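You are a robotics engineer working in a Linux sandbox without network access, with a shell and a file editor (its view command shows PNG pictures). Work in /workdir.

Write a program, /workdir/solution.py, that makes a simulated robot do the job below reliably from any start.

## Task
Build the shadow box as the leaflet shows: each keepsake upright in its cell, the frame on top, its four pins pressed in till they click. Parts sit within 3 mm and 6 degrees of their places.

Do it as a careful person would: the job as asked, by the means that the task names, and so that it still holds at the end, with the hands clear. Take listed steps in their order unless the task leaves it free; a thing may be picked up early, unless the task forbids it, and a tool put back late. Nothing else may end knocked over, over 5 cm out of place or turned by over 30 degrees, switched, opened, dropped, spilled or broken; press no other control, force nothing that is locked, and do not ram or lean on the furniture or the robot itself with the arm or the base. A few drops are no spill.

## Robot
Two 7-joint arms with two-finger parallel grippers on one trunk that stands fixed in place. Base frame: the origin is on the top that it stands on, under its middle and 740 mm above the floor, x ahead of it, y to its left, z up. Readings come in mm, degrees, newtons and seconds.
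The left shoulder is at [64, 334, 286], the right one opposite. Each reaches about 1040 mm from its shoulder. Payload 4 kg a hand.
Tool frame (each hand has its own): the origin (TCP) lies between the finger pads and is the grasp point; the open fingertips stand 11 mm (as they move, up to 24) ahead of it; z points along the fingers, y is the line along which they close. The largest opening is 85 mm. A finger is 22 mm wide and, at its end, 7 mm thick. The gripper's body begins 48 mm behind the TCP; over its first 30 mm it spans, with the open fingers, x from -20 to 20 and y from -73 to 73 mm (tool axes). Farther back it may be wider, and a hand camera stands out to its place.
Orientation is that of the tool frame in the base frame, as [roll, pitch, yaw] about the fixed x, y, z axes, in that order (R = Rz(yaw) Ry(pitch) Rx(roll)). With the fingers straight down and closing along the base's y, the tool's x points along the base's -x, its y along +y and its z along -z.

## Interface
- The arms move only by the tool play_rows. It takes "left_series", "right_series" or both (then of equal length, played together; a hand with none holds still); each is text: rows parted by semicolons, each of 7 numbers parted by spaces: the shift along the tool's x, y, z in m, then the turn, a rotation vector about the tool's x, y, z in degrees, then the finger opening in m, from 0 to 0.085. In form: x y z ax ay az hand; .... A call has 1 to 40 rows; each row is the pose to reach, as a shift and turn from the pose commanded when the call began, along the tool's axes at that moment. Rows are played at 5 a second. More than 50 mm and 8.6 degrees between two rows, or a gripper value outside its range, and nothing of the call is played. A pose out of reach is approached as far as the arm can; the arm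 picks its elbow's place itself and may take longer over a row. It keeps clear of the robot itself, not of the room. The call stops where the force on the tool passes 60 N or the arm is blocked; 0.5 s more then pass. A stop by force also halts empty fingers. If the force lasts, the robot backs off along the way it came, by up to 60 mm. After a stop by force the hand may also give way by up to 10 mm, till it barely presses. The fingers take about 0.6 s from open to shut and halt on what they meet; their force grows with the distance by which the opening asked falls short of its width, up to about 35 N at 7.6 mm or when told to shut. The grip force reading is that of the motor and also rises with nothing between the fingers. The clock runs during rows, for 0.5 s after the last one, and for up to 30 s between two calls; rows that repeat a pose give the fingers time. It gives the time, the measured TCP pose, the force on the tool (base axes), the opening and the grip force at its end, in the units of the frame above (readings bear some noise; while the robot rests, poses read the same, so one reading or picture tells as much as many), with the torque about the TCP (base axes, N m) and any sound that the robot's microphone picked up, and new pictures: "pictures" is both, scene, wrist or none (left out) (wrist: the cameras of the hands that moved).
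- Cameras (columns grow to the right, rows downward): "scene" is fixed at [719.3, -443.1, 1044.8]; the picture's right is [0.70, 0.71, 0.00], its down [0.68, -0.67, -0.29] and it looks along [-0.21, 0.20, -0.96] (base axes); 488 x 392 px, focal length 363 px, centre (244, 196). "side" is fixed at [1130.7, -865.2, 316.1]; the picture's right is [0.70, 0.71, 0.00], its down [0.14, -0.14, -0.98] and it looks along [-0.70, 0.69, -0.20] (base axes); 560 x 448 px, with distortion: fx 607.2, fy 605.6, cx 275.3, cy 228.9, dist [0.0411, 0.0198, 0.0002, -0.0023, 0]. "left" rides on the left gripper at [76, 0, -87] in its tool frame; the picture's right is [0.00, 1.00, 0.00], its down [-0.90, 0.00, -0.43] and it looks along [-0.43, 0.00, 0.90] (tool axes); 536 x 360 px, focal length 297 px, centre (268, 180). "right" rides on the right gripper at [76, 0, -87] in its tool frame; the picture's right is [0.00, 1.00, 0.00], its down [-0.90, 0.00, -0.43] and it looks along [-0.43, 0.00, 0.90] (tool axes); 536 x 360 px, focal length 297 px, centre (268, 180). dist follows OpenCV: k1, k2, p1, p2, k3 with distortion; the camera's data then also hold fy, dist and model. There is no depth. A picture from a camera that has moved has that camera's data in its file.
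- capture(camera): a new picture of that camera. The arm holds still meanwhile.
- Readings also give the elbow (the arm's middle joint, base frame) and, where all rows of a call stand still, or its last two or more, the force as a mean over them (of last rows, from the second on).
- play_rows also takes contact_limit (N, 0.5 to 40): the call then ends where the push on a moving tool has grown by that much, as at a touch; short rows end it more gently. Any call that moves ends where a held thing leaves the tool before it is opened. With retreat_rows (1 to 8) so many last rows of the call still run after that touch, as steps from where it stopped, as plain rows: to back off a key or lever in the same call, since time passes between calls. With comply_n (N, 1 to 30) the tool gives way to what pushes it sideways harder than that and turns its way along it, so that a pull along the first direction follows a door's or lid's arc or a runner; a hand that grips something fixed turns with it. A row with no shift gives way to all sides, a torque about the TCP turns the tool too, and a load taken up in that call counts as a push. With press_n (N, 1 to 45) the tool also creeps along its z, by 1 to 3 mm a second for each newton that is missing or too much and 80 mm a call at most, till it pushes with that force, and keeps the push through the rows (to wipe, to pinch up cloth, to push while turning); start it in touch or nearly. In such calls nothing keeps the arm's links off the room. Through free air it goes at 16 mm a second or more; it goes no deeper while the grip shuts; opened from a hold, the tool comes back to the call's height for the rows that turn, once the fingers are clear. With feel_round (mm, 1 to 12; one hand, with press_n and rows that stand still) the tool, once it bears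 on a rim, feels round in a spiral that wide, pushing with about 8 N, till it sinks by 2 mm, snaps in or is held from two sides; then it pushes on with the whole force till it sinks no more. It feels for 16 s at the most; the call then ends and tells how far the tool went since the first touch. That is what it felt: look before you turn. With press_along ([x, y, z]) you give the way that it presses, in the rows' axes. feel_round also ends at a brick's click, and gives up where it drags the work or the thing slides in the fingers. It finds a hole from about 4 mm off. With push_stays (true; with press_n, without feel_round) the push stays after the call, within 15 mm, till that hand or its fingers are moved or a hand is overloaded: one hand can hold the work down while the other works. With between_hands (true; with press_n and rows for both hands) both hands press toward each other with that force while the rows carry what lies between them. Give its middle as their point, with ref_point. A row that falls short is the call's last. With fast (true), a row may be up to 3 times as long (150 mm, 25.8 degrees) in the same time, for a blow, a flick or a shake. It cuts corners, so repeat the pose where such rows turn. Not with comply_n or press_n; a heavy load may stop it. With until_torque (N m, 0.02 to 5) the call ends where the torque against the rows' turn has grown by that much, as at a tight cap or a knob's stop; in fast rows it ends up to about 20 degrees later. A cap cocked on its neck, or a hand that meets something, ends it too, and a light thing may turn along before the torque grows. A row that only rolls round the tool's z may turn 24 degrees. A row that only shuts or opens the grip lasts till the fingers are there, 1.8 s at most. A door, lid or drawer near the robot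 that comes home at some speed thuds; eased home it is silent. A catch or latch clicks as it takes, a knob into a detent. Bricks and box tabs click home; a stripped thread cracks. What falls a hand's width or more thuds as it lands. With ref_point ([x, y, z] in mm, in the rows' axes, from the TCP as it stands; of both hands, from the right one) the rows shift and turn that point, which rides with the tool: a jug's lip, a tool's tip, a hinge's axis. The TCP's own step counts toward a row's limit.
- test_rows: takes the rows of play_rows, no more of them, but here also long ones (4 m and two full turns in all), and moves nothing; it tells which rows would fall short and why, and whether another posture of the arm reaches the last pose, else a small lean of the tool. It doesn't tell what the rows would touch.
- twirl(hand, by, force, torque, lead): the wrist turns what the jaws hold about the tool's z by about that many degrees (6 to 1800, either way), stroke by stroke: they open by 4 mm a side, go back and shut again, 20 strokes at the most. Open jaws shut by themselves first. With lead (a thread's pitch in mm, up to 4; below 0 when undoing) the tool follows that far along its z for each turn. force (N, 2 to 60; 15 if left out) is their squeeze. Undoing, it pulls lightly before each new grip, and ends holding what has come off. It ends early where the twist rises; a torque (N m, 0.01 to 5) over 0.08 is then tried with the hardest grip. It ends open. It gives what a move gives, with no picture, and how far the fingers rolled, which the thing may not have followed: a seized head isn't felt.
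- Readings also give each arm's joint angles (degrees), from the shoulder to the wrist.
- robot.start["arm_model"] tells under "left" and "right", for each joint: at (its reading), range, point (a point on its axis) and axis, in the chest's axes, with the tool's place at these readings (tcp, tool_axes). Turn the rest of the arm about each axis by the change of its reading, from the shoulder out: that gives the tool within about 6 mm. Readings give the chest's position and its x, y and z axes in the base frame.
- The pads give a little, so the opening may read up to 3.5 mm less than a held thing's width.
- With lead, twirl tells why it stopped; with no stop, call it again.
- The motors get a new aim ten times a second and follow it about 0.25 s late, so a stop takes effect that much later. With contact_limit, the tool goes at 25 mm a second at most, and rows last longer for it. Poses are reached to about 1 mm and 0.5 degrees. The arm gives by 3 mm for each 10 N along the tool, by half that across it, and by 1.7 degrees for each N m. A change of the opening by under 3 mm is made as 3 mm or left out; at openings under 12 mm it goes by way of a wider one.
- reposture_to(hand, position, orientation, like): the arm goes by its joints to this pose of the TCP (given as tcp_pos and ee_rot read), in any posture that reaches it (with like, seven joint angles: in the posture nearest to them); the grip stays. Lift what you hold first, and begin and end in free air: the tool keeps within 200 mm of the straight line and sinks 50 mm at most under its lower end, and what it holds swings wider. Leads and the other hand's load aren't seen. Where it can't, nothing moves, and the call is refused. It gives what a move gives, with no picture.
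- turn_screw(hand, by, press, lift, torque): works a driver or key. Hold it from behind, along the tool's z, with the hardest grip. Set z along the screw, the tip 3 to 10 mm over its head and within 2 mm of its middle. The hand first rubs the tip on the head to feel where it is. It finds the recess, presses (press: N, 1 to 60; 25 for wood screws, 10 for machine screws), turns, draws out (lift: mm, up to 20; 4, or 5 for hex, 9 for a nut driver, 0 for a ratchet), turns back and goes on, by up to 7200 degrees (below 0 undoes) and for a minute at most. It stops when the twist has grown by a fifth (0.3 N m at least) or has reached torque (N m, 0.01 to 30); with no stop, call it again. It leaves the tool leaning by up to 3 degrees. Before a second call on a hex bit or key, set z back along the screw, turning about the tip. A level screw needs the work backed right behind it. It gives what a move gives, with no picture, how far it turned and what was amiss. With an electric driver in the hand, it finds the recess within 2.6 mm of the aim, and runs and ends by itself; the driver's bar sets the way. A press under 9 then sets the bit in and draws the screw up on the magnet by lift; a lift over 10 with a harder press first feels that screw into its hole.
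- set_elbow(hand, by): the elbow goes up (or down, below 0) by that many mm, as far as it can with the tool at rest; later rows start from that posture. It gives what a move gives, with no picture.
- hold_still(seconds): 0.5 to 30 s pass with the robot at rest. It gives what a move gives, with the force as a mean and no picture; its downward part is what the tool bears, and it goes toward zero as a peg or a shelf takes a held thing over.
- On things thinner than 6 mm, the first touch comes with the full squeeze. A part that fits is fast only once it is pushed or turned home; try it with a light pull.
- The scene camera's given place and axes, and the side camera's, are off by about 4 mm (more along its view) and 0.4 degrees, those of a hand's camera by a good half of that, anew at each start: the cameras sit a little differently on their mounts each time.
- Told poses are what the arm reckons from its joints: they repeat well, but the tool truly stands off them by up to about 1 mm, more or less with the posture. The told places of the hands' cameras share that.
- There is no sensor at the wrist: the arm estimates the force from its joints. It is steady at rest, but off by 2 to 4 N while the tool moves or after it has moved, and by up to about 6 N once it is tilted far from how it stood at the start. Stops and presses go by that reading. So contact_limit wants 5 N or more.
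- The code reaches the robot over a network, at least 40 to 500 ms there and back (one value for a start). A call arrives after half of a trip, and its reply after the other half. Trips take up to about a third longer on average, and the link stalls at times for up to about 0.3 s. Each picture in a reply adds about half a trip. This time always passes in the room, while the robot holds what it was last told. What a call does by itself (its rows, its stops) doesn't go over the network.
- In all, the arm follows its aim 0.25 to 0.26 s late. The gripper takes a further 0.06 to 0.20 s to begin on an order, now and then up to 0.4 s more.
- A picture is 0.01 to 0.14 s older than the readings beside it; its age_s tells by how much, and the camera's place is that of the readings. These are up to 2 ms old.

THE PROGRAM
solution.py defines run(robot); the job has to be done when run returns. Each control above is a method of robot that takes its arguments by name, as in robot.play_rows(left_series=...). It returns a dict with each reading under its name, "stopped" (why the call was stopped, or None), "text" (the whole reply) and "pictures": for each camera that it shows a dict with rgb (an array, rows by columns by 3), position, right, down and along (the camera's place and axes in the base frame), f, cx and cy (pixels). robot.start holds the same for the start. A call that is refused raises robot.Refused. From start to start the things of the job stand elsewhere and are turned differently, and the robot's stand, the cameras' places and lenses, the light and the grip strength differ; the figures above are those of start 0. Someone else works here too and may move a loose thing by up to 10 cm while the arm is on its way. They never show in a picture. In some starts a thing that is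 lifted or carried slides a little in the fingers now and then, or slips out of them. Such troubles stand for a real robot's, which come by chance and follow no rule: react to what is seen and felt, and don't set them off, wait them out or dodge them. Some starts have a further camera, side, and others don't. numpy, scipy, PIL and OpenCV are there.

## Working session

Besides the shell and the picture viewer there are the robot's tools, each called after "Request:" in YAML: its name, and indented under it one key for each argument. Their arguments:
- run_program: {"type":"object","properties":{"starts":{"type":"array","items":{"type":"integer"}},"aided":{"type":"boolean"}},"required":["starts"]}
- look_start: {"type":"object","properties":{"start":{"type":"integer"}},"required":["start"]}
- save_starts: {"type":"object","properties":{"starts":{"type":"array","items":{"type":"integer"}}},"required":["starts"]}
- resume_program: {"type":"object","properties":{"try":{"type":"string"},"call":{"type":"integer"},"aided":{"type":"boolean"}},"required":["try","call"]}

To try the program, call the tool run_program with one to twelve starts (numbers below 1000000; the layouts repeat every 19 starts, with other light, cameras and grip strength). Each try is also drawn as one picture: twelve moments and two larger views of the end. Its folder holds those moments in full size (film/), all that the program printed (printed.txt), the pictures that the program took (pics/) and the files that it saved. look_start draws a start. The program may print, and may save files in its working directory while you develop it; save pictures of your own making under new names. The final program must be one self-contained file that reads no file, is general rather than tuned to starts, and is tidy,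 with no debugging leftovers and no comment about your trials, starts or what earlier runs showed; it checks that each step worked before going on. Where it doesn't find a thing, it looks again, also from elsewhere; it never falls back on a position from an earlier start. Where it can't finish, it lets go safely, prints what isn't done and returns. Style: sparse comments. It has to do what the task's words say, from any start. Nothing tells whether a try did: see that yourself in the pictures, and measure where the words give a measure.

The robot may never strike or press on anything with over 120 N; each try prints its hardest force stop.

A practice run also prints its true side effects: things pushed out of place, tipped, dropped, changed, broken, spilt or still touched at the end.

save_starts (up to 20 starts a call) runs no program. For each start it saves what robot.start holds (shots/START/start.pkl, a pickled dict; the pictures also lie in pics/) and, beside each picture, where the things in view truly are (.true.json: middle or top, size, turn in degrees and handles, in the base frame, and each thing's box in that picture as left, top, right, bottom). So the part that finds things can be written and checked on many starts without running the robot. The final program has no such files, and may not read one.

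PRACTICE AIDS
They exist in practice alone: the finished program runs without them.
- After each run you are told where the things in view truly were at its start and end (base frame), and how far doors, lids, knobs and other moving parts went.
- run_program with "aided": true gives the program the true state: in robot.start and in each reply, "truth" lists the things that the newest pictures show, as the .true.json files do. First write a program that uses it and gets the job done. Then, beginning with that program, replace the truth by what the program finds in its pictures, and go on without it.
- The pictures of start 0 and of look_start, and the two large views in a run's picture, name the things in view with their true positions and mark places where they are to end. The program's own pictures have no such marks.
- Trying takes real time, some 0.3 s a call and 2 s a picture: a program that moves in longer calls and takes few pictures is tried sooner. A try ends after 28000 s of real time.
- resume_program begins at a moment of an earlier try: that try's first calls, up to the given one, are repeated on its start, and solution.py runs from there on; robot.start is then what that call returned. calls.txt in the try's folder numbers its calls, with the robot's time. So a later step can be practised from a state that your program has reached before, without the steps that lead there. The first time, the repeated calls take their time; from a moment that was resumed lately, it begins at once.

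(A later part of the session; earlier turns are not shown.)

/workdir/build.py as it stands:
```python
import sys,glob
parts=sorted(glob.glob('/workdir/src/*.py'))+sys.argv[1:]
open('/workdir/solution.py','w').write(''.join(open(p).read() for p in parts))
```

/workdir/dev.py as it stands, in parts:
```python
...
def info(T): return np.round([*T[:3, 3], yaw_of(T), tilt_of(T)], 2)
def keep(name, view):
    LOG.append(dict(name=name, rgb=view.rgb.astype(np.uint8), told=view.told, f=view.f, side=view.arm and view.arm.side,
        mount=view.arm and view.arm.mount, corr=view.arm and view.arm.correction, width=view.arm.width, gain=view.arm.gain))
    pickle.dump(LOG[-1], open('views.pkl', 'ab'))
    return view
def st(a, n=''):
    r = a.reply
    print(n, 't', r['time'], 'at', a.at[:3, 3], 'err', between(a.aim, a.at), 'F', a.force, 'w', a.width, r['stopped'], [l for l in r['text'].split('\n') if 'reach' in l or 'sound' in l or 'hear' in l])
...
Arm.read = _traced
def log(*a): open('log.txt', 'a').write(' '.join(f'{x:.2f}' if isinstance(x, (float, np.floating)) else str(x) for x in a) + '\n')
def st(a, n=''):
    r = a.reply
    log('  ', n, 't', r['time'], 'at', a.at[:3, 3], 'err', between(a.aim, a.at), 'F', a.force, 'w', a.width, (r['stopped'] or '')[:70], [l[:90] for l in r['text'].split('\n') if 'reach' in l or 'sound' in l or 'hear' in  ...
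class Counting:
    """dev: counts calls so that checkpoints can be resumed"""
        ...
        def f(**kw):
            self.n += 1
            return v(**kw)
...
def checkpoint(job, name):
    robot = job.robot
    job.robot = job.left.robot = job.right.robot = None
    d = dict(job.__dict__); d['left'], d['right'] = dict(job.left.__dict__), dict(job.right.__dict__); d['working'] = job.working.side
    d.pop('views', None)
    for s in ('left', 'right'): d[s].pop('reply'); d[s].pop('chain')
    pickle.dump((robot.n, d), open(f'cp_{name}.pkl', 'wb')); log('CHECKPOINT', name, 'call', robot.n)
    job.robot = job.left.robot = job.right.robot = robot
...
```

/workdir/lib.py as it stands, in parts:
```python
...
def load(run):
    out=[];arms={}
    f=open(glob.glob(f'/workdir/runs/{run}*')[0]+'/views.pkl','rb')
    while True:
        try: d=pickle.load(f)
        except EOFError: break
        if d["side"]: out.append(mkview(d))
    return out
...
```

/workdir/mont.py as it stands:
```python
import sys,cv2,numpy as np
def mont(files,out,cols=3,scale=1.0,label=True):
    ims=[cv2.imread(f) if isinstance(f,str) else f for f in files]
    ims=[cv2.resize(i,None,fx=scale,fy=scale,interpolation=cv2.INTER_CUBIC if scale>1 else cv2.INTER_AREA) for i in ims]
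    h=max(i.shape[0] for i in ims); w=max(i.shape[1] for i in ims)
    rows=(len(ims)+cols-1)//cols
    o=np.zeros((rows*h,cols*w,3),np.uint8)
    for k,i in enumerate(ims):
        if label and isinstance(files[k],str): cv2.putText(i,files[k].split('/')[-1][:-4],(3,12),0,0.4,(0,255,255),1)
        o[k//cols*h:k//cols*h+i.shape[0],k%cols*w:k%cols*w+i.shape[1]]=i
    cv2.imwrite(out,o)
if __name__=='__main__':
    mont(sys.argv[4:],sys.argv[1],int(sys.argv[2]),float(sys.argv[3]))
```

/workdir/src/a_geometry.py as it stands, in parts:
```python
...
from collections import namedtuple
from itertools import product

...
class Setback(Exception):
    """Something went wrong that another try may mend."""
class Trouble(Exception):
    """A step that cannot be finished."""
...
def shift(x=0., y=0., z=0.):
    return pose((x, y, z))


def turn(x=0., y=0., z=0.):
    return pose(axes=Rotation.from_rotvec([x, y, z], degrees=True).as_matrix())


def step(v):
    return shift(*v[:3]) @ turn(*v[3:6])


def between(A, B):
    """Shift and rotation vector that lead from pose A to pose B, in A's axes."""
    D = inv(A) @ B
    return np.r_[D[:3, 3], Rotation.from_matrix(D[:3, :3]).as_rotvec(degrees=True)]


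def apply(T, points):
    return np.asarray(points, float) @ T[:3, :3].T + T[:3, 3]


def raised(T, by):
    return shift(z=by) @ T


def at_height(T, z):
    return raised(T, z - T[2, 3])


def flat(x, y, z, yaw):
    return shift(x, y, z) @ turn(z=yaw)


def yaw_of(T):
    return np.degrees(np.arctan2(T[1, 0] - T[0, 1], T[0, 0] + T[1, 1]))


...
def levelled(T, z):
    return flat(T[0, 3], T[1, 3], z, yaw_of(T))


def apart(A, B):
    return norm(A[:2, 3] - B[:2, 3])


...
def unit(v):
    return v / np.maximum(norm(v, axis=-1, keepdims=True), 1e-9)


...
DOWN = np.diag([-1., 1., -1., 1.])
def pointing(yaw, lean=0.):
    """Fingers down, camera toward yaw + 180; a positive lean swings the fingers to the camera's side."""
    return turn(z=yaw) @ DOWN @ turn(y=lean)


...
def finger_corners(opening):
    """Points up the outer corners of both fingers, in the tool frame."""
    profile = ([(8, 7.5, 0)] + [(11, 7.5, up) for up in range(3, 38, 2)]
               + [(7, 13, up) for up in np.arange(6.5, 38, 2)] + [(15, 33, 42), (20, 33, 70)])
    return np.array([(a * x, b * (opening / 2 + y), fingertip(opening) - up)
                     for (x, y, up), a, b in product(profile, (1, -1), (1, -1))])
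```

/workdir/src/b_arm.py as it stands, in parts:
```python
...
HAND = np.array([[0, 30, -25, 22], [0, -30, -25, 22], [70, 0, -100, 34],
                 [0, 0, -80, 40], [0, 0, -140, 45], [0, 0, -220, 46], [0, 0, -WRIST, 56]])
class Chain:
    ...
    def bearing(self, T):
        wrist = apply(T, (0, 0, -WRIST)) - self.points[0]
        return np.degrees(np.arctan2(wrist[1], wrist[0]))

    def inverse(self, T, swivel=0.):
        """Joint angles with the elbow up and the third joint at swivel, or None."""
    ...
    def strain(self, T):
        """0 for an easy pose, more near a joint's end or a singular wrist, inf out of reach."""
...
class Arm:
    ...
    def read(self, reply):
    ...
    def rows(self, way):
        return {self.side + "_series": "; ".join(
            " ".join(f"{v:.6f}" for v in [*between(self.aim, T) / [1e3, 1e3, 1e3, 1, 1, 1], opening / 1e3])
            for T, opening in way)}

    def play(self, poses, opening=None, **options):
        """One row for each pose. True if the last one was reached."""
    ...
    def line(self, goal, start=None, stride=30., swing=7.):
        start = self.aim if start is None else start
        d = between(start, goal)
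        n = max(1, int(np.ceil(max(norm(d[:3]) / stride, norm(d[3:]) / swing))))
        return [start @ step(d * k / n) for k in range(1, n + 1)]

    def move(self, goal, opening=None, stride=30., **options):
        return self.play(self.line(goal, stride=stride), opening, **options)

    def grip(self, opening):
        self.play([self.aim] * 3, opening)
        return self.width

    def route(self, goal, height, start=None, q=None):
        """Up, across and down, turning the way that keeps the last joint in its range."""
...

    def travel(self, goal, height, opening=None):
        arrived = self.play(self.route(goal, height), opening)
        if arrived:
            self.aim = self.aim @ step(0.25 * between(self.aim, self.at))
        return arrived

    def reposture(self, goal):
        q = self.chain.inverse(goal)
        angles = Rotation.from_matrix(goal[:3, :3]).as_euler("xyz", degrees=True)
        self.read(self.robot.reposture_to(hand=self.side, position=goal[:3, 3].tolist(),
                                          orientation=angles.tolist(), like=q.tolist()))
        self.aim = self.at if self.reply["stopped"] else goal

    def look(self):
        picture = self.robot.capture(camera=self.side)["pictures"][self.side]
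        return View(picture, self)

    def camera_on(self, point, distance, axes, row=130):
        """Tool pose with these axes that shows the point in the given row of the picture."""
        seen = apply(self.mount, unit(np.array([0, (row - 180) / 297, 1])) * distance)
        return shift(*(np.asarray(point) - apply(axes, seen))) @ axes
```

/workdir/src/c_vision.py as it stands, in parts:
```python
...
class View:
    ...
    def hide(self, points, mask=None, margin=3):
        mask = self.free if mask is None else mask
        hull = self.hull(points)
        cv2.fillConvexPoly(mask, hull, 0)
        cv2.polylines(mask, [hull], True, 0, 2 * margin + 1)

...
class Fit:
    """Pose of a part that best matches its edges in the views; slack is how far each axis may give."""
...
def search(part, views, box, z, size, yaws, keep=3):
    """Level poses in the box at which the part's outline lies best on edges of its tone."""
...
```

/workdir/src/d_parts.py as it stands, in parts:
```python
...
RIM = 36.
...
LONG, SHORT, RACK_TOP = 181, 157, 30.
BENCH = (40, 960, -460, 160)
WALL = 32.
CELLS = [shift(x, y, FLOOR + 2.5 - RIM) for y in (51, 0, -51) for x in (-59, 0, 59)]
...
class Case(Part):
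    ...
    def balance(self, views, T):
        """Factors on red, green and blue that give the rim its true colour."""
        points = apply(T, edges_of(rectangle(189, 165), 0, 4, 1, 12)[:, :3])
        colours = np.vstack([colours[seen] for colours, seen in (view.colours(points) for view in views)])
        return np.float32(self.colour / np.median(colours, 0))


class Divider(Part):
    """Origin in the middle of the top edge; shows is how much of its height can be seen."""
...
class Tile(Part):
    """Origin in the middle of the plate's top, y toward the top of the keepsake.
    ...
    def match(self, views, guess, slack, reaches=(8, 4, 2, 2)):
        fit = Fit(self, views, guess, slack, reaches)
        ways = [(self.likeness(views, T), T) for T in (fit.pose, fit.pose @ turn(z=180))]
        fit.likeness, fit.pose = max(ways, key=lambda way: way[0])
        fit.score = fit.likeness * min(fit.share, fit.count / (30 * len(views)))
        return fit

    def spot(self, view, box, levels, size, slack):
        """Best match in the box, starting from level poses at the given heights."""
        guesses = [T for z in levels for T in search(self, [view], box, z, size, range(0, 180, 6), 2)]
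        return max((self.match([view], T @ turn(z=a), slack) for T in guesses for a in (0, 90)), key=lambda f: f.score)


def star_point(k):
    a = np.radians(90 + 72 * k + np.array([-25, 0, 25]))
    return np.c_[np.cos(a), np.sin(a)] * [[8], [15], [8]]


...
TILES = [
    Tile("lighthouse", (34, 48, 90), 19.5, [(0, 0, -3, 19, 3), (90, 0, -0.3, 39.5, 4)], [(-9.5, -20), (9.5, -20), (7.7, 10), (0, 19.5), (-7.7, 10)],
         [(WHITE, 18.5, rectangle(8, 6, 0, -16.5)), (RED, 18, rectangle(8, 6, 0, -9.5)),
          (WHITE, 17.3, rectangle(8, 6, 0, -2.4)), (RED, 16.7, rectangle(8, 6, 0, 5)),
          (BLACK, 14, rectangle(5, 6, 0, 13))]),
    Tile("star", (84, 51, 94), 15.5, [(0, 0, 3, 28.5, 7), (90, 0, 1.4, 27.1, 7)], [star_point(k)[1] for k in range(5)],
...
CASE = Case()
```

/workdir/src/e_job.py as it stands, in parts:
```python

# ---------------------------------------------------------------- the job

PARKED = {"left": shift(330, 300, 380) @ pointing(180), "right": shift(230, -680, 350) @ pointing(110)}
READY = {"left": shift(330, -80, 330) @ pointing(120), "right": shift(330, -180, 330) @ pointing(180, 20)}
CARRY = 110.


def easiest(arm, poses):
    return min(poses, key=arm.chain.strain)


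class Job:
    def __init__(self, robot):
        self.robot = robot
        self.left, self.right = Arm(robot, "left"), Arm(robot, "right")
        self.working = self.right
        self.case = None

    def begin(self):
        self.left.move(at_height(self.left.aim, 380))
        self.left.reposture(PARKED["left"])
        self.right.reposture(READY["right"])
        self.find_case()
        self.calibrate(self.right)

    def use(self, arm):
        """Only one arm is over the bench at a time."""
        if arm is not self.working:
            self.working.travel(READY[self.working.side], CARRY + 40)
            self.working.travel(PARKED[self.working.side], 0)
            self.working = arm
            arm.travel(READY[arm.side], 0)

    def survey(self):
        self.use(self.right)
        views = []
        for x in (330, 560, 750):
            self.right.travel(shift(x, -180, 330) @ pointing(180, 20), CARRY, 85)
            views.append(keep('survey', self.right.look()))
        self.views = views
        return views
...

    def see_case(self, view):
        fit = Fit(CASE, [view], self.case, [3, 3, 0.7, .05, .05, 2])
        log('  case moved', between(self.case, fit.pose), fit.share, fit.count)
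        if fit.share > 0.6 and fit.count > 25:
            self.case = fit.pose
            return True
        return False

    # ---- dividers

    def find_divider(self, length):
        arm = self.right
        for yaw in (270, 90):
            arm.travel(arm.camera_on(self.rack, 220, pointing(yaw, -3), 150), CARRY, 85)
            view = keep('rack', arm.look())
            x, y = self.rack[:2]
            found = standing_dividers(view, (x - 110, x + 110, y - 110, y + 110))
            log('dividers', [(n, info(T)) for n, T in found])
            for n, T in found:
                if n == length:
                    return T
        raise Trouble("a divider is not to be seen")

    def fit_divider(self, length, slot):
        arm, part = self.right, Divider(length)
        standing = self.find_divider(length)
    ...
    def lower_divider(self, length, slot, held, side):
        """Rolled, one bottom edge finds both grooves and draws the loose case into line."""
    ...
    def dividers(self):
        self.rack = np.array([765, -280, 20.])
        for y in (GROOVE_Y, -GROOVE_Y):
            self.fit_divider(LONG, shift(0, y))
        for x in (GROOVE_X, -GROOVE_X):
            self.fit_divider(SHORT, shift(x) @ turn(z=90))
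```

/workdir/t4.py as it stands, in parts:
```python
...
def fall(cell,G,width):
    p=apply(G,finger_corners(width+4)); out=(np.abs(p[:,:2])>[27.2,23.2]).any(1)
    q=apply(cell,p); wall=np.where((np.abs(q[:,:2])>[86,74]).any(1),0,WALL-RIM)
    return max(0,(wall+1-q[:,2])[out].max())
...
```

```bash
cd /workdir
python3 - <<'E'
s=open('src/b_arm.py').read()
s=s.replace('''    def travel(self, goal, height, opening=None):
        arrived = self.play(self.route(goal, height), opening)
        if arrived:
            self.aim = self.aim @ step(0.25 * between(self.aim, self.at))
        return arrived
''','''    def travel(self, goal, height=0., opening=None):
        if not self.play(self.route(goal, height), opening):
            raise Setback(f"the {self.side} hand did not get where it was sent")
        self.aim = self.aim @ step(0.25 * between(self.aim, self.at))

    def reaches(self, goals, height, opening):
        """Asks the robot whether it can go to these poses in turn."""
        way, start, q = [], self.aim, self.q
        for goal in goals:
            way += self.route(goal, height, start, q)[-2::-4][::-1] + [goal]
            start, q = goal, self.chain.inverse(goal)
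        text = self.robot.test_rows(**self.rows([(T, opening) for T in way[:40]]))["text"]
        if "every row is in reach" not in text: log('  test_rows', text[:300])
        return "every row is in reach" in text
''')
open('src/b_arm.py','w').write(s)

s=open('src/e_job.py').read()
a=s.index('    def see_case(')
head='''

# ---------------------------------------------------------------- the job

PARKED = {"left": shift(330, 300, 380) @ pointing(180), "right": shift(230, -680, 350) @ pointing(110)}
READY = {"left": shift(330, -80, 330) @ pointing(120), "right": shift(330, -180, 330) @ pointing(180, 20)}
STATIONS = [("right", READY["right"], 85), ("right", READY["right"], 0),
            ("right", shift(560, -180, 330) @ pointing(180, 20), 85),
            ("right", shift(750, -180, 330) @ pointing(180, 20), 85),
            ("left", shift(260, -60, 310) @ pointing(90, 20), 85),
            ("left", shift(260, 100, 330) @ pointing(90, 20), 85)]
CARRY = 100.


def easiest(arm, poses):
    return min(poses, key=arm.chain.strain)


def around(T, by):
    return T[0, 3] - by, T[0, 3] + by, T[1, 3] - by, T[1, 3] + by


class Bench:
    """The two arms, what they have seen, and where the case stands."""

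    def __init__(self, robot):
        self.robot = robot
        self.left, self.right = Arm(robot, "left"), Arm(robot, "right")
        self.working = self.right
        self.posts = np.array([self.left.chain.points[0, :2], self.right.chain.points[0, :2], (0, 0)])
        self.case, self.views, self.calibrated = None, [], []

    def begin(self):
        self.left.move(at_height(self.left.aim, 380))
        self.left.reposture(PARKED["left"])
        self.right.reposture(READY["right"])
        self.find_case()
        self.use(self.right)

    def use(self, arm):
        """Only one arm is over the bench at a time."""
        if arm is not self.working:
            self.working.travel(READY[self.working.side], CARRY + 60)
            self.working.travel(PARKED[self.working.side])
            self.working = arm
            arm.travel(READY[arm.side])
        if self.case is not None and arm.side not in self.calibrated:
            self.calibrate(arm)

    def effort(self, arm, T):
        """Strain, and nearness of the hand to the robot's posts, to the bench and to what stands at its back."""
        centres, radii = apply(T, HAND[:, :3]), HAND[:, 3]
        gaps = norm(centres[:, None, :2] - self.posts, axis=2) - radii[:, None] - 52
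        gap = (gaps + np.maximum(centres[:, 2:] - 380, 0)).min()
        low = 50 - (centres[:, 2] - radii)[2:].min()
        back = (centres[:, 1] + radii - 0.5 * centres[:, 2])[centres[:, 0] + radii > 240].max(initial=0)
        if gap < 0 or low > 25:
            return np.inf
        return arm.chain.strain(T) + max(0, 30 - gap) / 10 + max(0, low) / 4 + back / 25

    def scan(self):
        """Fresh views of the bench, from one place after another."""
        self.views = []
        for side, station, opening in STATIONS:
            arm = getattr(self, side)
            self.use(arm)
            arm.travel(station, CARRY + 60)
            arm.grip(opening)
            self.views.append(keep('survey', arm.look()))
            yield self.views[-1]

    def look_at(self, arm, T, distance, lean=20):
        """A view of the place from about that far, as near to this lean as comes easily."""
        poses = {(yaw, more): arm.camera_on(T[:3, 3], distance, pointing(yaw, lean + more))
                 for yaw, more in product(range(0, 360, 30), (0, -15, -30))}
        yaw, more = min(poses, key=lambda k: self.effort(arm, poses[k]) - k[1] / 10
                        + norm(between(arm.aim, poses[k])[3:]) / 200)
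        arm.travel(poses[yaw, more], CARRY, 85)
        return keep('look', arm.look())

    def find_case(self):
        for _ in self.scan():
            if len(self.views) >= 4:
                fits = [Fit(CASE, self.views, guess, [9, 9, 1, .05, .05, 4])
                        for guess in search(CASE, self.views, BENCH, RIM, 3., range(-45, 135, 2), 5)]
                best = max(fits, key=lambda f: f.count)
                log('case', info(best.pose), best.share)
                if best.share > 0.4:
                    self.case = levelled(best.pose, RIM)
                    return
        raise Trouble("the case is not to be seen")

    def calibrate(self, arm):
        views, ahead = [], 180 + arm.chain.bearing(self.case @ DOWN)
        for yaw, lean, distance in ((0, 10, 240), (80, 0, 220), (-80, 0, 220), (20, -15, 200)):
            goal = arm.camera_on(self.case[:3, 3], distance, pointing(ahead + yaw, lean), 140)
            while arm.chain.strain(goal) > 1 and norm(goal[:2, 3] - arm.chain.points[0, :2]) > 400:
                goal = shift(*-15 * unit(goal[:2, 3] - arm.chain.points[0, :2])) @ goal
            arm.travel(goal, CARRY, 85)
            views.append(keep('cal', arm.look()))
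        self.case = levelled(calibrate(arm, CASE, views, self.case), RIM)
        arm.gain = arm.gain * CASE.balance(views, self.case)
        self.calibrated.append(arm.side)
        log('calibrated', info(self.case), between(np.eye(4), arm.correction), arm.gain)

'''
s=head+s[a:]
s=s.replace('''    # ---- dividers

''','''
class Job(Bench):

    # ---- dividers

''')
s+='''
    # ---- tiles

    def locate(self, tile, fresh):
        def best(views):
            return max((tile.spot(view, BENCH, [9], 2., [5, 5, 1, 1, 1, 8]) for view in views), key=lambda f: f.score)

        for views in chain([] if fresh or not self.views else [self.views[:3]], ([view] for view in self.scan())):
            fit = best(views)
            log('  located', info(fit.pose), fit.score)
            if fit.score > 0.25:
                return fit.pose
        raise Trouble(f"the {tile.name} is not to be seen")

    def entry(self, cell, toward, height, tilt):
        """The tile over its cell, dipped and shifted toward the cell's outer corner."""
        x, y = np.where(cell[:2, 3] < 0, -1, 1)
        return self.case @ at_height(cell, WALL - RIM + 2.5 + height) @ shift(x * toward, y * toward) @ turn(-y * tilt, x * tilt)

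    def plan_tile(self, tile, T, cell):
        """Arm and grasp that take the tile and set it in its cell with the least effort."""
        options = []
        for arm, grasp in product((self.right, self.left), tile.grasps):
            cost = grasp.cost + 0.5 * (arm is self.left) + 0.3 * (arm is not self.working)
            goals = [T @ grasp.pose, self.entry(cell, 0, 14, 7) @ grasp.pose, self.case @ cell @ grasp.pose]
            taking = self.effort(arm, goals[0])
            if taking < np.inf:
                setting = max(self.effort(arm, goal) for goal in goals[1:]) + fall(cell, grasp.pose, grasp.width) / 10
                options.append((cost + taking + setting, arm, grasp, goals))
        for cost, arm, grasp, goals in sorted(options, key=lambda option: option[0])[:12]:
            self.use(arm)
            if cost < np.inf and arm.reaches(goals, CARRY, grasp.width + 12):
                log('  plan', arm.side, cost, grasp.cost, grasp.width)
                return arm, grasp
        raise Trouble(f"the {tile.name} is out of reach")

    def take_tile(self, tile, T, cell):
        arm, grasp = self.plan_tile(tile, T, cell)
        for _ in range(5):
            hover = raised(T @ grasp.pose, 35)
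            arm.travel(hover, CARRY if apart(hover, arm.aim) > 30 else 0, 70)
            view, slack = keep(tile.name, arm.look()), [3, 3, 4, 8, 8, 6]
            fit = tile.match([view], T, slack)
            if fit.score < 0.6:
                fit = max(fit, tile.spot(view, around(T, 70), [4, 12], 1., slack), key=lambda f: f.score)
            log('  seen', info(fit.pose), fit.score, fit.likeness, fit.share)
            if fit.score < 0.25:
                raise Setback(f"the {tile.name} is no longer where it was")
            if tile.name == "spool" and abs(between(T, fit.pose)[5]) > 90:
                fit.pose = fit.pose @ turn(z=180)
            change, T = between(T, fit.pose), fit.pose
            if norm(change[:3]) < 5 and norm(change[3:]) < 5:
                break
            arm, grasp = self.plan_tile(tile, T, cell)
        goal = T @ grasp.pose
        arm.move(raised(goal, 22), grasp.width + 12, stride=6)
        if not arm.move(goal, stride=5, contact_limit=10):
            st(arm, 'in the way')
            raise Setback(f"something is in the way of the {tile.name}")
        width = arm.grip(grasp.width - 9); st(arm, 'gripped')
        if not -4.5 < width - grasp.width < 2:
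            raise Setback(f"the {tile.name} was not gripped")
        if not arm.move(raised(arm.aim, 16), stride=4):
            st(arm, 'lift')
            raise Setback(f"the {tile.name} did not come up")
        return arm, grasp

    def set_tile(self, tile, cell, arm, grasp):
        held = inv(grasp.pose)
        for attempt in range(4):
            arm.travel(self.entry(cell, -2, 15, 7) @ inv(held), 0 if attempt else CARRY)
            view = keep('held', arm.look())
            fit = Fit(tile, [view], view.tool @ held, [2, 2, 1.5, 3, 3, 3], (10, 5, 2, 2))
            log('  in hand', between(view.tool @ held, fit.pose), fit.share, fit.count, tile.likeness([view], fit.pose))
            held = inv(view.tool) @ fit.pose
            view.hide(apply(fit.pose, tile.plate))
            self.see_case(view)
            stops = [self.entry(cell, *stop) @ inv(held) for stop in ((-2, 11, 7), (-2, 3, 7), (0.8, 2.5, 7), (0.8, -5, 0), (0, -7, 0))]
            arm.move(stops[0], stride=3)
            way = []
            for stop in stops[1:]:
                way += arm.line(stop, way[-1] if way else None, stride=1.5, swing=2)
            ok = arm.play(way, contact_limit=6); st(arm, 'entered')
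            if ok:
                drop = fall(cell, inv(held), grasp.width)
                arm.move(raised(self.case @ cell, max(drop, 0.5)) @ inv(held), stride=3, contact_limit=6); st(arm, 'down %.0f' % drop)
                break
            arm.move(raised(arm.aim, 12), stride=3)
        else:
            raise Setback(f"the {tile.name} does not go in")
        arm.grip(grasp.width + 4); st(arm, 'open')
        arm.move(at_height(arm.aim, 80), stride=6)

    def seated(self, tile, cell):
        view = self.look_at(self.working, self.case @ cell, 170)
        self.see_case(view)
        fit = Fit(tile, [view], self.case @ cell, [1, 1, .3, .3, .3, 1.5], (3, 2))
        likeness = tile.likeness([view], fit.pose)
        log('  seated', between(self.case @ cell, fit.pose), fit.share, likeness, tile.likeness([view], fit.pose @ turn(z=180)))
        return likeness > 0.4

    def fit_tile(self, tile, cell):
        log(tile.name)
        for attempt in range(4):
            try:
                self.set_tile(tile, cell, *self.take_tile(tile, self.locate(tile, attempt > 0), cell))
                if self.seated(tile, cell):
                    return
                raise Trouble('not seated')
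            except Setback as setback:
                log('SETBACK', setback); st(self.working)
                arm = self.working
                arm.grip(min(85, arm.width + 10))
                arm.move(raised(arm.aim, 40))
        raise Trouble(tile.name)
'''
open('src/e_job.py','w').write(s)
s=open('src/a_geometry.py').read()
s=s.replace("from itertools import product","from itertools import chain, product")
open('src/a_geometry.py','w').write(s)
s=open('src/d_parts.py').read()
s=s.replace('''def star_point(k):''','''def fall(cell, grasp, width):
    """How far above the floor a tile must be let go for the opened fingers to stay clear of the walls."""
    corners = apply(grasp, finger_corners(width + 4))
    over_wall = apply(cell, corners[(np.abs(corners[:, :2]) > [27.2, 23.2]).any(1)])
    tops = np.where((np.abs(over_wall[:, :2]) > [86, 74]).any(1), 0, WALL - RIM)
    return max(0, (tops - over_wall[:, 2]).max() + 0.5)


def star_point(k):''')
open('src/d_parts.py','w').write(s)
s=open('dev.py').read()
s=s.replace("    d.pop('views', None)\n","    d['views'] = []\n")
s=s.replace("def log(*a): open('log.txt', 'a')","def log(*a): open('log.txt', 'a')")
open('dev.py','w').write(s)
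E
cat > exp.py <<'E'
def run(robot):
    job = Job(Counting(robot))
    try:
        job.begin(); job.dividers(); checkpoint(job, 'div')
        for tile, cell in zip(TILES, CELLS): job.fit_tile(tile, cell)
        checkpoint(job, 'tiles')
    except (Trouble, Setback) as t:
        log('TROUBLE', t); st(job.working)
E
python3 - <<'E'
s=open('/workdir/src/e_job.py').read()
s=s.replace("        self.rack = np.array([765, -280, 20.])\n","        self.rack = search(Divider(140, 18), self.views[2:], BENCH, RACK_TOP, 2., range(-90, 90, 3), 1)[0][:3, 3] - [0, 0, 10]; log('rack', self.rack)\n")
open('/workdir/src/e_job.py','w').write(s)
E
cat > t2.py <<'E'
from lib import *
for r,s in (('011',16),('012',11),('013',0),('016',11)):
    S=[v for v in load(r) if v.name=='survey']
    for vs in (S[1:],S[-1:]):
        print(r,[info(T)[[0,1,3]] for T in search(Divider(140, 18), vs, BENCH, RACK_TOP, 2., range(-90, 90, 3), 4)])
E
python3 t2.py; python3 build.py dev.py exp.py
```

```text
011 [array([ 774., -312.,    0.]), array([ 776., -282.,    0.]), array([ 772., -248.,    0.]), array([ 772., -216.,    0.])]
011 [array([ 774., -312.,    0.]), array([ 776., -282.,    0.]), array([ 772., -248.,    0.]), array([ 772., -216.,    0.])]
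012 [array([ 748., -270.,   -3.]), array([ 746., -302.,   -3.]), array([ 744., -238.,   -3.]), array([ 734., -270.,   -3.])]
012 [array([ 748., -270.,   -3.]), array([ 750., -238.,   -3.]), array([ 748., -302.,   -3.]), array([ 762., -270.,   -3.])]
013 [array([ 764., -300.,    0.]), array([ 764., -332.,    0.]), array([ 728., -332.,    0.]), array([ 754., -268.,    0.])]
013 [array([ 742., -268.,    0.]), array([ 756., -268.,    0.]), array([ 742., -236.,    0.]), array([ 764., -300.,    0.])]
016 [array([ 748., -270.,   -3.]), array([ 742., -302.,   -3.]), array([ 740., -238.,   -3.]), array([ 734., -270.,   -3.])]
016 [array([ 748., -270.,   -3.]), array([ 740., -238.,   -3.]), array([ 744., -302.,   -3.]), array([ 754., -238.,   -3.])]
```

```bash
cd /workdir && python3 - <<'E'
s=open('/workdir/src/e_job.py').read()
s=s.replace("search(Divider(140, 18), self.views[2:], BENCH, RACK_TOP, 2., range(-90, 90, 3), 1)[0][:3, 3] - [0, 0, 10]","np.median([T[:3, 3] for T in search(Divider(140, 18), self.views[2:], BENCH, RACK_TOP, 2., range(-90, 90, 3), 4)], 0) - [0, 0, 10]")
open('/workdir/src/e_job.py','w').write(s)
E
python3 build.py dev.py exp.py
```

```text
(no output)
```

Request:
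run_program:
  starts: [0,16]

```text
start 0: the program ran to its end; ended at 96 s after 53 calls; force stops 0; side effects: sb long1 is still touched; picture: runs/021_start0/film.png
truly, at the start (base frame, mm): keepsake case middle [508.0, -192.0, 18.0], turned 0.0 degrees; lighthouse tile middle [239.0, -167.0, 19.0], turned -72.0 degrees; star tile middle [349.0, -108.0, 17.0], turned -5.0 degrees; boat tile middle [150.0, -320.0, 17.0], turned 105.0 degrees; compass tile middle [163.0, -128.0, 17.0], turned -1.0 degrees; heart tile middle [333.0, -282.0, 18.0], turned 2.0 degrees; bottle tile middle [196.0, 47.0, 10.0], turned -98.0 degrees; house tile middle [242.0, -296.0, 18.0], turned -141.0 degrees; photo tile middle [333.0, -205.0, 17.0], turned -3.0 degrees; spool tile middle [130.0, -228.0, 20.0], turned -99.0 degrees; long divider middle [746.0, -340.0, 17.0], turned 0.0 degrees; short divider middle [746.0, -274.0, 17.0], turned 0.0 degrees; long divider middle [746.0, -307.0, 17.0], turned 0.0 degrees; short divider middle [746.0, -241.0, 17.0], turned 0.0 degrees; glazed frame middle [737.0, -95.0, 20.0], turned -7.0 degrees; corner pin middle [142.0, -74.0, 15.0], turned 168.0 degrees
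truly, at the end (base frame, mm): keepsake case middle [472.0, -192.0, 18.0], turned 4.0 degrees; lighthouse tile middle [235.0, -167.0, 19.0], turned -71.0 degrees; star tile middle [340.0, -106.0, 17.0], turned -6.0 degrees; boat tile middle [148.0, -321.0, 17.0], turned 106.0 degrees; compass tile middle [158.0, -129.0, 17.0], turned 0.0 degrees; heart tile middle [330.0, -281.0, 18.0], turned 3.0 degrees; bottle tile middle [196.0, 47.0, 10.0], turned -98.0 degrees; house tile middle [239.0, -296.0, 18.0], turned -140.0 degrees; photo tile middle [329.0, -204.0, 17.0], turned -2.0 degrees; spool tile middle [126.0, -229.0, 20.0], turned -98.0 degrees; long divider middle [746.0, -339.0, 17.0], turned 0.0 degrees; short divider middle [746.0, -273.0, 17.0], turned 0.0 degrees; long divider middle [508.0, -165.0, 57.0], turned -180.0 degrees; short divider middle [746.0, -240.0, 17.0], turned 0.0 degrees; glazed frame middle [737.0, -94.0, 20.0], turned -7.0 degrees; corner pin middle [137.0, -73.0, 15.0], turned 74.0 degrees

start 16: the program ran to its end; ended at 45 s after 24 calls; force stops 0; side effects: none; picture: runs/021_start16/film.png
truly, at the start (base frame, mm): keepsake case middle [563.0, -182.0, 18.0], turned -2.0 degrees; lighthouse tile middle [298.0, -205.0, 19.0], turned -3.0 degrees; star tile middle [402.0, -76.0, 19.0], turned 19.0 degrees; boat tile middle [192.0, -304.0, 18.0], turned -64.0 degrees; compass tile middle [266.0, -115.0, 17.0], turned -31.0 degrees; heart tile middle [383.0, -282.0, 18.0], turned 2.0 degrees; bottle tile middle [310.0, 5.0, 10.0], turned -103.0 degrees; house tile middle [310.0, -307.0, 18.0], turned 93.0 degrees; photo tile middle [407.0, -205.0, 17.0], turned -176.0 degrees; spool tile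 middle [213.0, -205.0, 20.0], turned 0.0 degrees; long divider middle [792.0, -318.0, 17.0], turned 0.0 degrees; short divider middle [792.0, -252.0, 17.0], turned 0.0 degrees; long divider middle [792.0, -285.0, 17.0], turned 0.0 degrees; short divider middle [792.0, -219.0, 17.0], turned 0.0 degrees; glazed frame middle [793.0, -108.0, 20.0], turned 0.0 degrees; corner pin middle [168.0, -72.0, 9.0], turned 176.0 degrees
truly, at the end (base frame, mm): keepsake case middle [563.0, -182.0, 18.0], turned -2.0 degrees; lighthouse tile middle [298.0, -205.0, 19.0], turned -3.0 degrees; star tile middle [402.0, -76.0, 19.0], turned 19.0 degrees; boat tile middle [192.0, -304.0, 18.0], turned -64.0 degrees; compass tile middle [266.0, -115.0, 17.0], turned -31.0 degrees; heart tile middle [383.0, -282.0, 18.0], turned 2.0 degrees; bottle tile middle [310.0, 5.0, 10.0], turned -103.0 degrees; house tile middle [310.0, -307.0, 18.0], turned 93.0 degrees; photo tile middle [407.0, -205.0, 17.0], turned -176.0 degrees; spool tile middle [213.0, -205.0, 20.0], turned 0.0 degrees; long divider middle [792.0, -318.0, 17.0], turned 0.0 degrees; short divider middle [792.0, -252.0, 17.0], turned 0.0 degrees; long divider middle [792.0, -285.0, 17.0], turned 0.0 degrees; short divider middle [792.0, -219.0, 17.0], turned 0.0 degrees; glazed frame middle [793.0, -108.0, 20.0], turned 0.0 degrees; corner pin middle [168.0, -72.0, 9.0], turned 176.0 degrees
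```

```bash
cd /workdir; cat runs/021_start0/log.txt | cut -c1-260; echo; cat runs/021_start16/log.txt | cut -c1-260
```

```text
case [ 509.81 -190.35   32.67    0.2     0.02] 0.98
calibrated [ 508.33 -191.66   36.      0.04    0.  ] [-1.07  1.65 -3.71 -0.01  0.26  0.06] [1.29 1.28 1.27]
rack [ 753. -270.   20.]
dividers [(157, array([ 746.02, -273.13,   30.  ,   -0.32,    0.06])), (181, array([ 745.88, -306.13,   29.94,   -0.39,    0.02]))]
   at t 50.90 at [ 742.9 -306.    40.6] err [-0.08 -0.11  0.92 -0.07 -0.02 -0.08] F [ 1.2 -1.2  1.4] w 17.60  
   gripped t 52.20 at [ 743.2 -306.    41.4] err [ 0.47 -0.12  0.27 -0.07 -0.02 -0.08] F [0.2 0.5 1. ] w 2.90  
  in hand [-0.85  0.14 -0.01 -0.    0.   -0.24] 0.97
  case moved [-0.12  1.87 -0.27  0.    0.    3.56] 0.51 65.00
   (3, -2.2, 14) far [-0.85  0.99 -1.29] near [-0.84  1.05  0.27] F [0.8 3.  4.7] M [-0.06 -0.21  0.07]
   (2.6, -3.6, 0) far [-0.93  1.65 -1.64] near [-0.92  1.49  0.26] F [-1.2  0.6  6.5] M [-0.15 -0.23 -0.09]
  in hand [-0.07  0.03 -0.01 -0.    0.    0.04] 0.97
  case moved [-0.11  1.74 -0.04  0.   -0.01  3.55] 0.50 65.00
   (3, -2.2, 14) far [-1.19 -2.37 -1.39] near [-1.17 -0.94  0.26] F [-1.2 -1.7  6.5] M [ 0.19 -0.26 -0.07]
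   (2.6, -3.6, 0) far [-1.74 -2.19 -1.28] near [-1.73 -1.86  0.31] F [-0.9 -0.9  8.1] M [-0.01 -0.09 -0.15]
  in hand [ 0.01  0.   -0.01 -0.    0.   -0.03] 1.00
  case moved [-0.12  1.9   0.03  0.    0.    3.61] 0.50 65.00
   (3, -2.2, 14) far [-0.63  1.11 -1.29] near [-0.63  0.71  0.01] F [0.3 3.4 6.4] M [ 0.06 -0.29  0.03]
   (2.6, -3.6, 0) far [-0.63  2.13 -1.59] near [-0.62  1.71  0.01] F [-1.6  1.1  6.4] M [ 0.   -0.5  -0.04]
  in hand [-0.01 -0.02 -0.   -0.    0.    0.01] 0.97
  case moved [-0.11  1.76  0.07  0.   -0.01  3.56] 0.50 65.00
   (3, -2.2, 14) far [-1.1  -2.01 -0.84] near [-1.09 -1.7   0.14] F [ 0.7 -1.5  4.2] M [-0.19 -0.11 -0.17]
   (2.6, -3.6, 0) far [-1.31 -2.75 -1.75] near [-1.3  -2.27  0.16] F [ 0.4 -0.5  8.4] M [ 0.13 -0.09 -0.03]
TROUBLE divider
    t 95.80 at [ 510.7 -164.9   81.9] err [-0.12 -0.    0.04 -0.05 -0.11  0.14] F [ 2.1  0.3 -0.2] w 2.90  

case [ 566.9  -180.95   33.04   -1.92    0.02] 0.99
calibrated [ 562.97 -181.27   36.     -1.76    0.  ] [ 2.3   2.49 -3.03 -0.2  -0.26 -0.1 ] [1.21 1.17 1.15]
rack [ 792. -298.   20.]
TROUBLE the right hand did not get where it was sent
    t 45.10 at [ 768.3 -281.4  139.6] err [-0.  0. -0.  0. -0.  0.] F [-1.8 -0.3 -1.9] w 84.70  ['right hand out of reach, approached as far as the arm can: row 9 (row 9: joint 4 at its en']
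```

```bash
cd /workdir && for r in runs/021_start0 runs/021_start16 runs/018_start11; do echo $r; stat -c '%y %n' $r/solution.py $r/log.txt $r/trace.txt $r/film.png | cut -c12-19,36-; ls -l --time-style=full-iso $r/pics/*.png | awk '{print substr($7,1,8)}' | tr '\n' ' '; echo; done; cat runs/021_start0/printed.txt | tail -5; grep -c . runs/021_start0/calls.txt; nproc
```

```text
runs/021_start0
12:05:09 runs/021_start0/solution.py
12:09:10 runs/021_start0/log.txt
12:09:10 runs/021_start0/trace.txt
00:00:00 runs/021_start0/film.png
00:00:00 00:00:00 00:00:00 00:00:00 00:00:00 00:00:00 00:00:00 00:00:00 00:00:00 00:00:00 00:00:00 00:00:00 00:00:00 00:00:00 00:00:00 00:00:00 00:00:00 
runs/021_start16
12:05:09 runs/021_start16/solution.py
12:06:30 runs/021_start16/log.txt
12:06:30 runs/021_start16/trace.txt
00:00:00 runs/021_start16/film.png
00:00:00 00:00:00 00:00:00 00:00:00 00:00:00 00:00:00 00:00:00 00:00:00 00:00:00 00:00:00 00:00:00 00:00:00 
runs/018_start11
11:35:37 runs/018_start11/solution.py
11:39:50 runs/018_start11/log.txt
11:39:50 runs/018_start11/trace.txt
00:00:00 runs/018_start11/film.png
00:00:00 00:00:00 00:00:00 00:00:00 00:00:00 00:00:00 00:00:00 00:00:00 00:00:00 00:00:00 00:00:00 00:00:00 00:00:00 00:00:00 00:00:00 00:00:00 00:00:00 00:00:00 00:00:00 00:00:00 00:00:00 00:00:00 00:00:00 00:00:00 00:00:00 00:00:00 00:00:00 00:00:00 00:00:00 00:00:00 00:00:00 00:00:00 00:00:00 00:00:00 00:00:00 00:00:00 00:00:00 
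53
2
```

```bash
cd /workdir
python3 - <<'E'
s=open('src/e_job.py').read()
a=s.index('    def look_at('); b=s.index('    def find_case(')
s=s[:a]+'''    def vantage(self, arm, point, distance, yaws, lean, row=130):
        """A pose for looking at the point, swung about it as far as the arm's reach asks."""
        x, y = unit(point[:2] - arm.chain.points[0, :2])
        best, least = None, np.inf
        for swing in (0, -8, 8, -16, 16, -24, 24, -32, 32):
            for yaw in yaws if abs(swing) / 10 < least else ():
                T = arm.camera_on(point, distance, turn(-y * swing, x * swing) @ pointing(yaw, lean), row)
                cost = self.effort(arm, T) + abs(swing) / 10 + norm(between(arm.aim, T)[3:]) / 200
                if cost < least:
                    best, least = T, cost
        if best is None:
            raise Setback("a place cannot be looked at")
        return best

    def look_at(self, point, distance, yaws=range(0, 360, 30), lean=20, row=130, opening=85):
        arm = self.working
        arm.travel(self.vantage(arm, point, distance, yaws, lean, row), CARRY, opening)
        return keep('look', arm.look())

'''+s[b:]
a=s.index('        views, ahead = [], 180'); b=s.index('        self.case = levelled(calibrate(')
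s=s[:a]+'''        ahead = 180 + arm.chain.bearing(self.case @ DOWN)
        self.follow_case(self.look_at(self.case[:3, 3], 260, [ahead], 15, 140))
        views = [self.look_at(self.case[:3, 3], distance, [ahead + yaw], lean, 140)
                 for yaw, lean, distance in ((0, 10, 240), (80, 0, 220), (-80, 0, 220), (20, -15, 200))]
'''+s[b:]
a=s.index('    def see_case('); b=s.index('class Job(Bench)')
s=s[:a]+'''    def see_case(self, view):
        """Follows the case in this view, wherever it has been pushed. False if too little of it shows."""
        fit = Fit(CASE, [view], self.case, [3, 3, 0.7, .05, .05, 2])
        if fit.share < 0.8:
            yaws = yaw_of(self.case) + np.arange(-44, 45, 2)
            guesses = search(CASE, [view], around(self.case, 240), RIM, 2., yaws, 3)
            fit = max([fit] + [Fit(CASE, [view], T, [5, 5, 0.7, .05, .05, 3]) for T in guesses], key=lambda f: f.count)
        log('  case moved', between(self.case, fit.pose), fit.share, fit.count, fit.doubt[[0, 1, 5]])
        if fit.share < 0.7 or fit.count < 25 or fit.doubt[:2].max() > 0.5:
            return False
        self.case = fit.pose
        return True

    def follow_case(self, view):
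        """As see_case, but rises for a wider view if need be. True if the case stands where it stood."""
        before, arm = self.case, self.working
        for distance in (250, 330, 400, None):
            if self.see_case(view):
                return distance == 250 and norm(between(before, self.case)) < 4
            if distance:
                view = self.look_at(self.case[:3, 3], distance, [yaw_of(arm.aim @ DOWN)], 10, 110, None)
        raise Trouble("the case is not to be seen")


'''+s[b:]
s=s.replace('''            arm.travel(arm.camera_on(self.rack, 220, pointing(yaw, -3), 150), CARRY, 85)
            view = keep('rack', arm.look())
''','''            view = self.look_at(self.rack, 220, [yaw], -3, 150)
''')
s=s.replace('''        for attempt in range(4):
            arm.travel(self.case @ slot @ shift(-5, 7, 32) @ inv(held), 0 if attempt else CARRY)''','''        for attempt in range(6):
            arm.travel(self.case @ slot @ shift(-5, 7, 32) @ inv(held), 0 if attempt else CARRY)''')
s=s.replace('''            self.see_case(view)
            if self.lower_divider(''','''            if not self.follow_case(view):
                continue
            if self.lower_divider(''')
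s=s.replace('''            self.see_case(view)
            stops =''','''            if not self.follow_case(view):
                continue
            stops =''')
s=s.replace("view = self.look_at(self.working, self.case @ cell, 170)","view = self.look_at((self.case @ cell)[:3, 3], 170)")
s=s.replace("        for attempt in range(4):\n            arm.travel(self.entry(","        for attempt in range(6):\n            arm.travel(self.entry(")
open('src/e_job.py','w').write(s)
E
python3 build.py dev.py exp.py; cat > t2.py <<'E'
from lib import *
V=load('021_start0'); print([v.name for v in V])
b=Bench.__new__(Bench)
for v in V:
    if v.name=='hover':
        b.case=flat(508.3,-191.7,36,0); print(b.see_case(v),info(b.case))
E
python3 t2.py; cat log.txt; rm log.txt
```

```text
['survey', 'survey', 'survey', 'survey', 'cal', 'cal', 'cal', 'cal', 'rack', 'hover', 'hover', 'hover', 'hover']
False [ 508.3 -191.7   36.     0.     0. ]
False [ 508.3 -191.7   36.     0.     0. ]
False [ 508.3 -191.7   36.     0.     0. ]
False [ 508.3 -191.7   36.     0.     0. ]
  case moved [-20.04   0.66  -0.27   0.    -0.     3.6 ] 1.00 70.00 [5.   0.05 0.05]
  case moved [-31.99  -0.22  -0.04   0.    -0.01   3.61] 1.00 69.00 [5.   0.05 0.05]
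  case moved [-37.97  -0.43  -0.04   0.    -0.     3.62] 1.00 69.00 [5.   0.05 0.05]
  case moved [-37.97  -0.55   0.03   0.    -0.01   3.59] 1.00 69.00 [5.   0.05 0.05]
```

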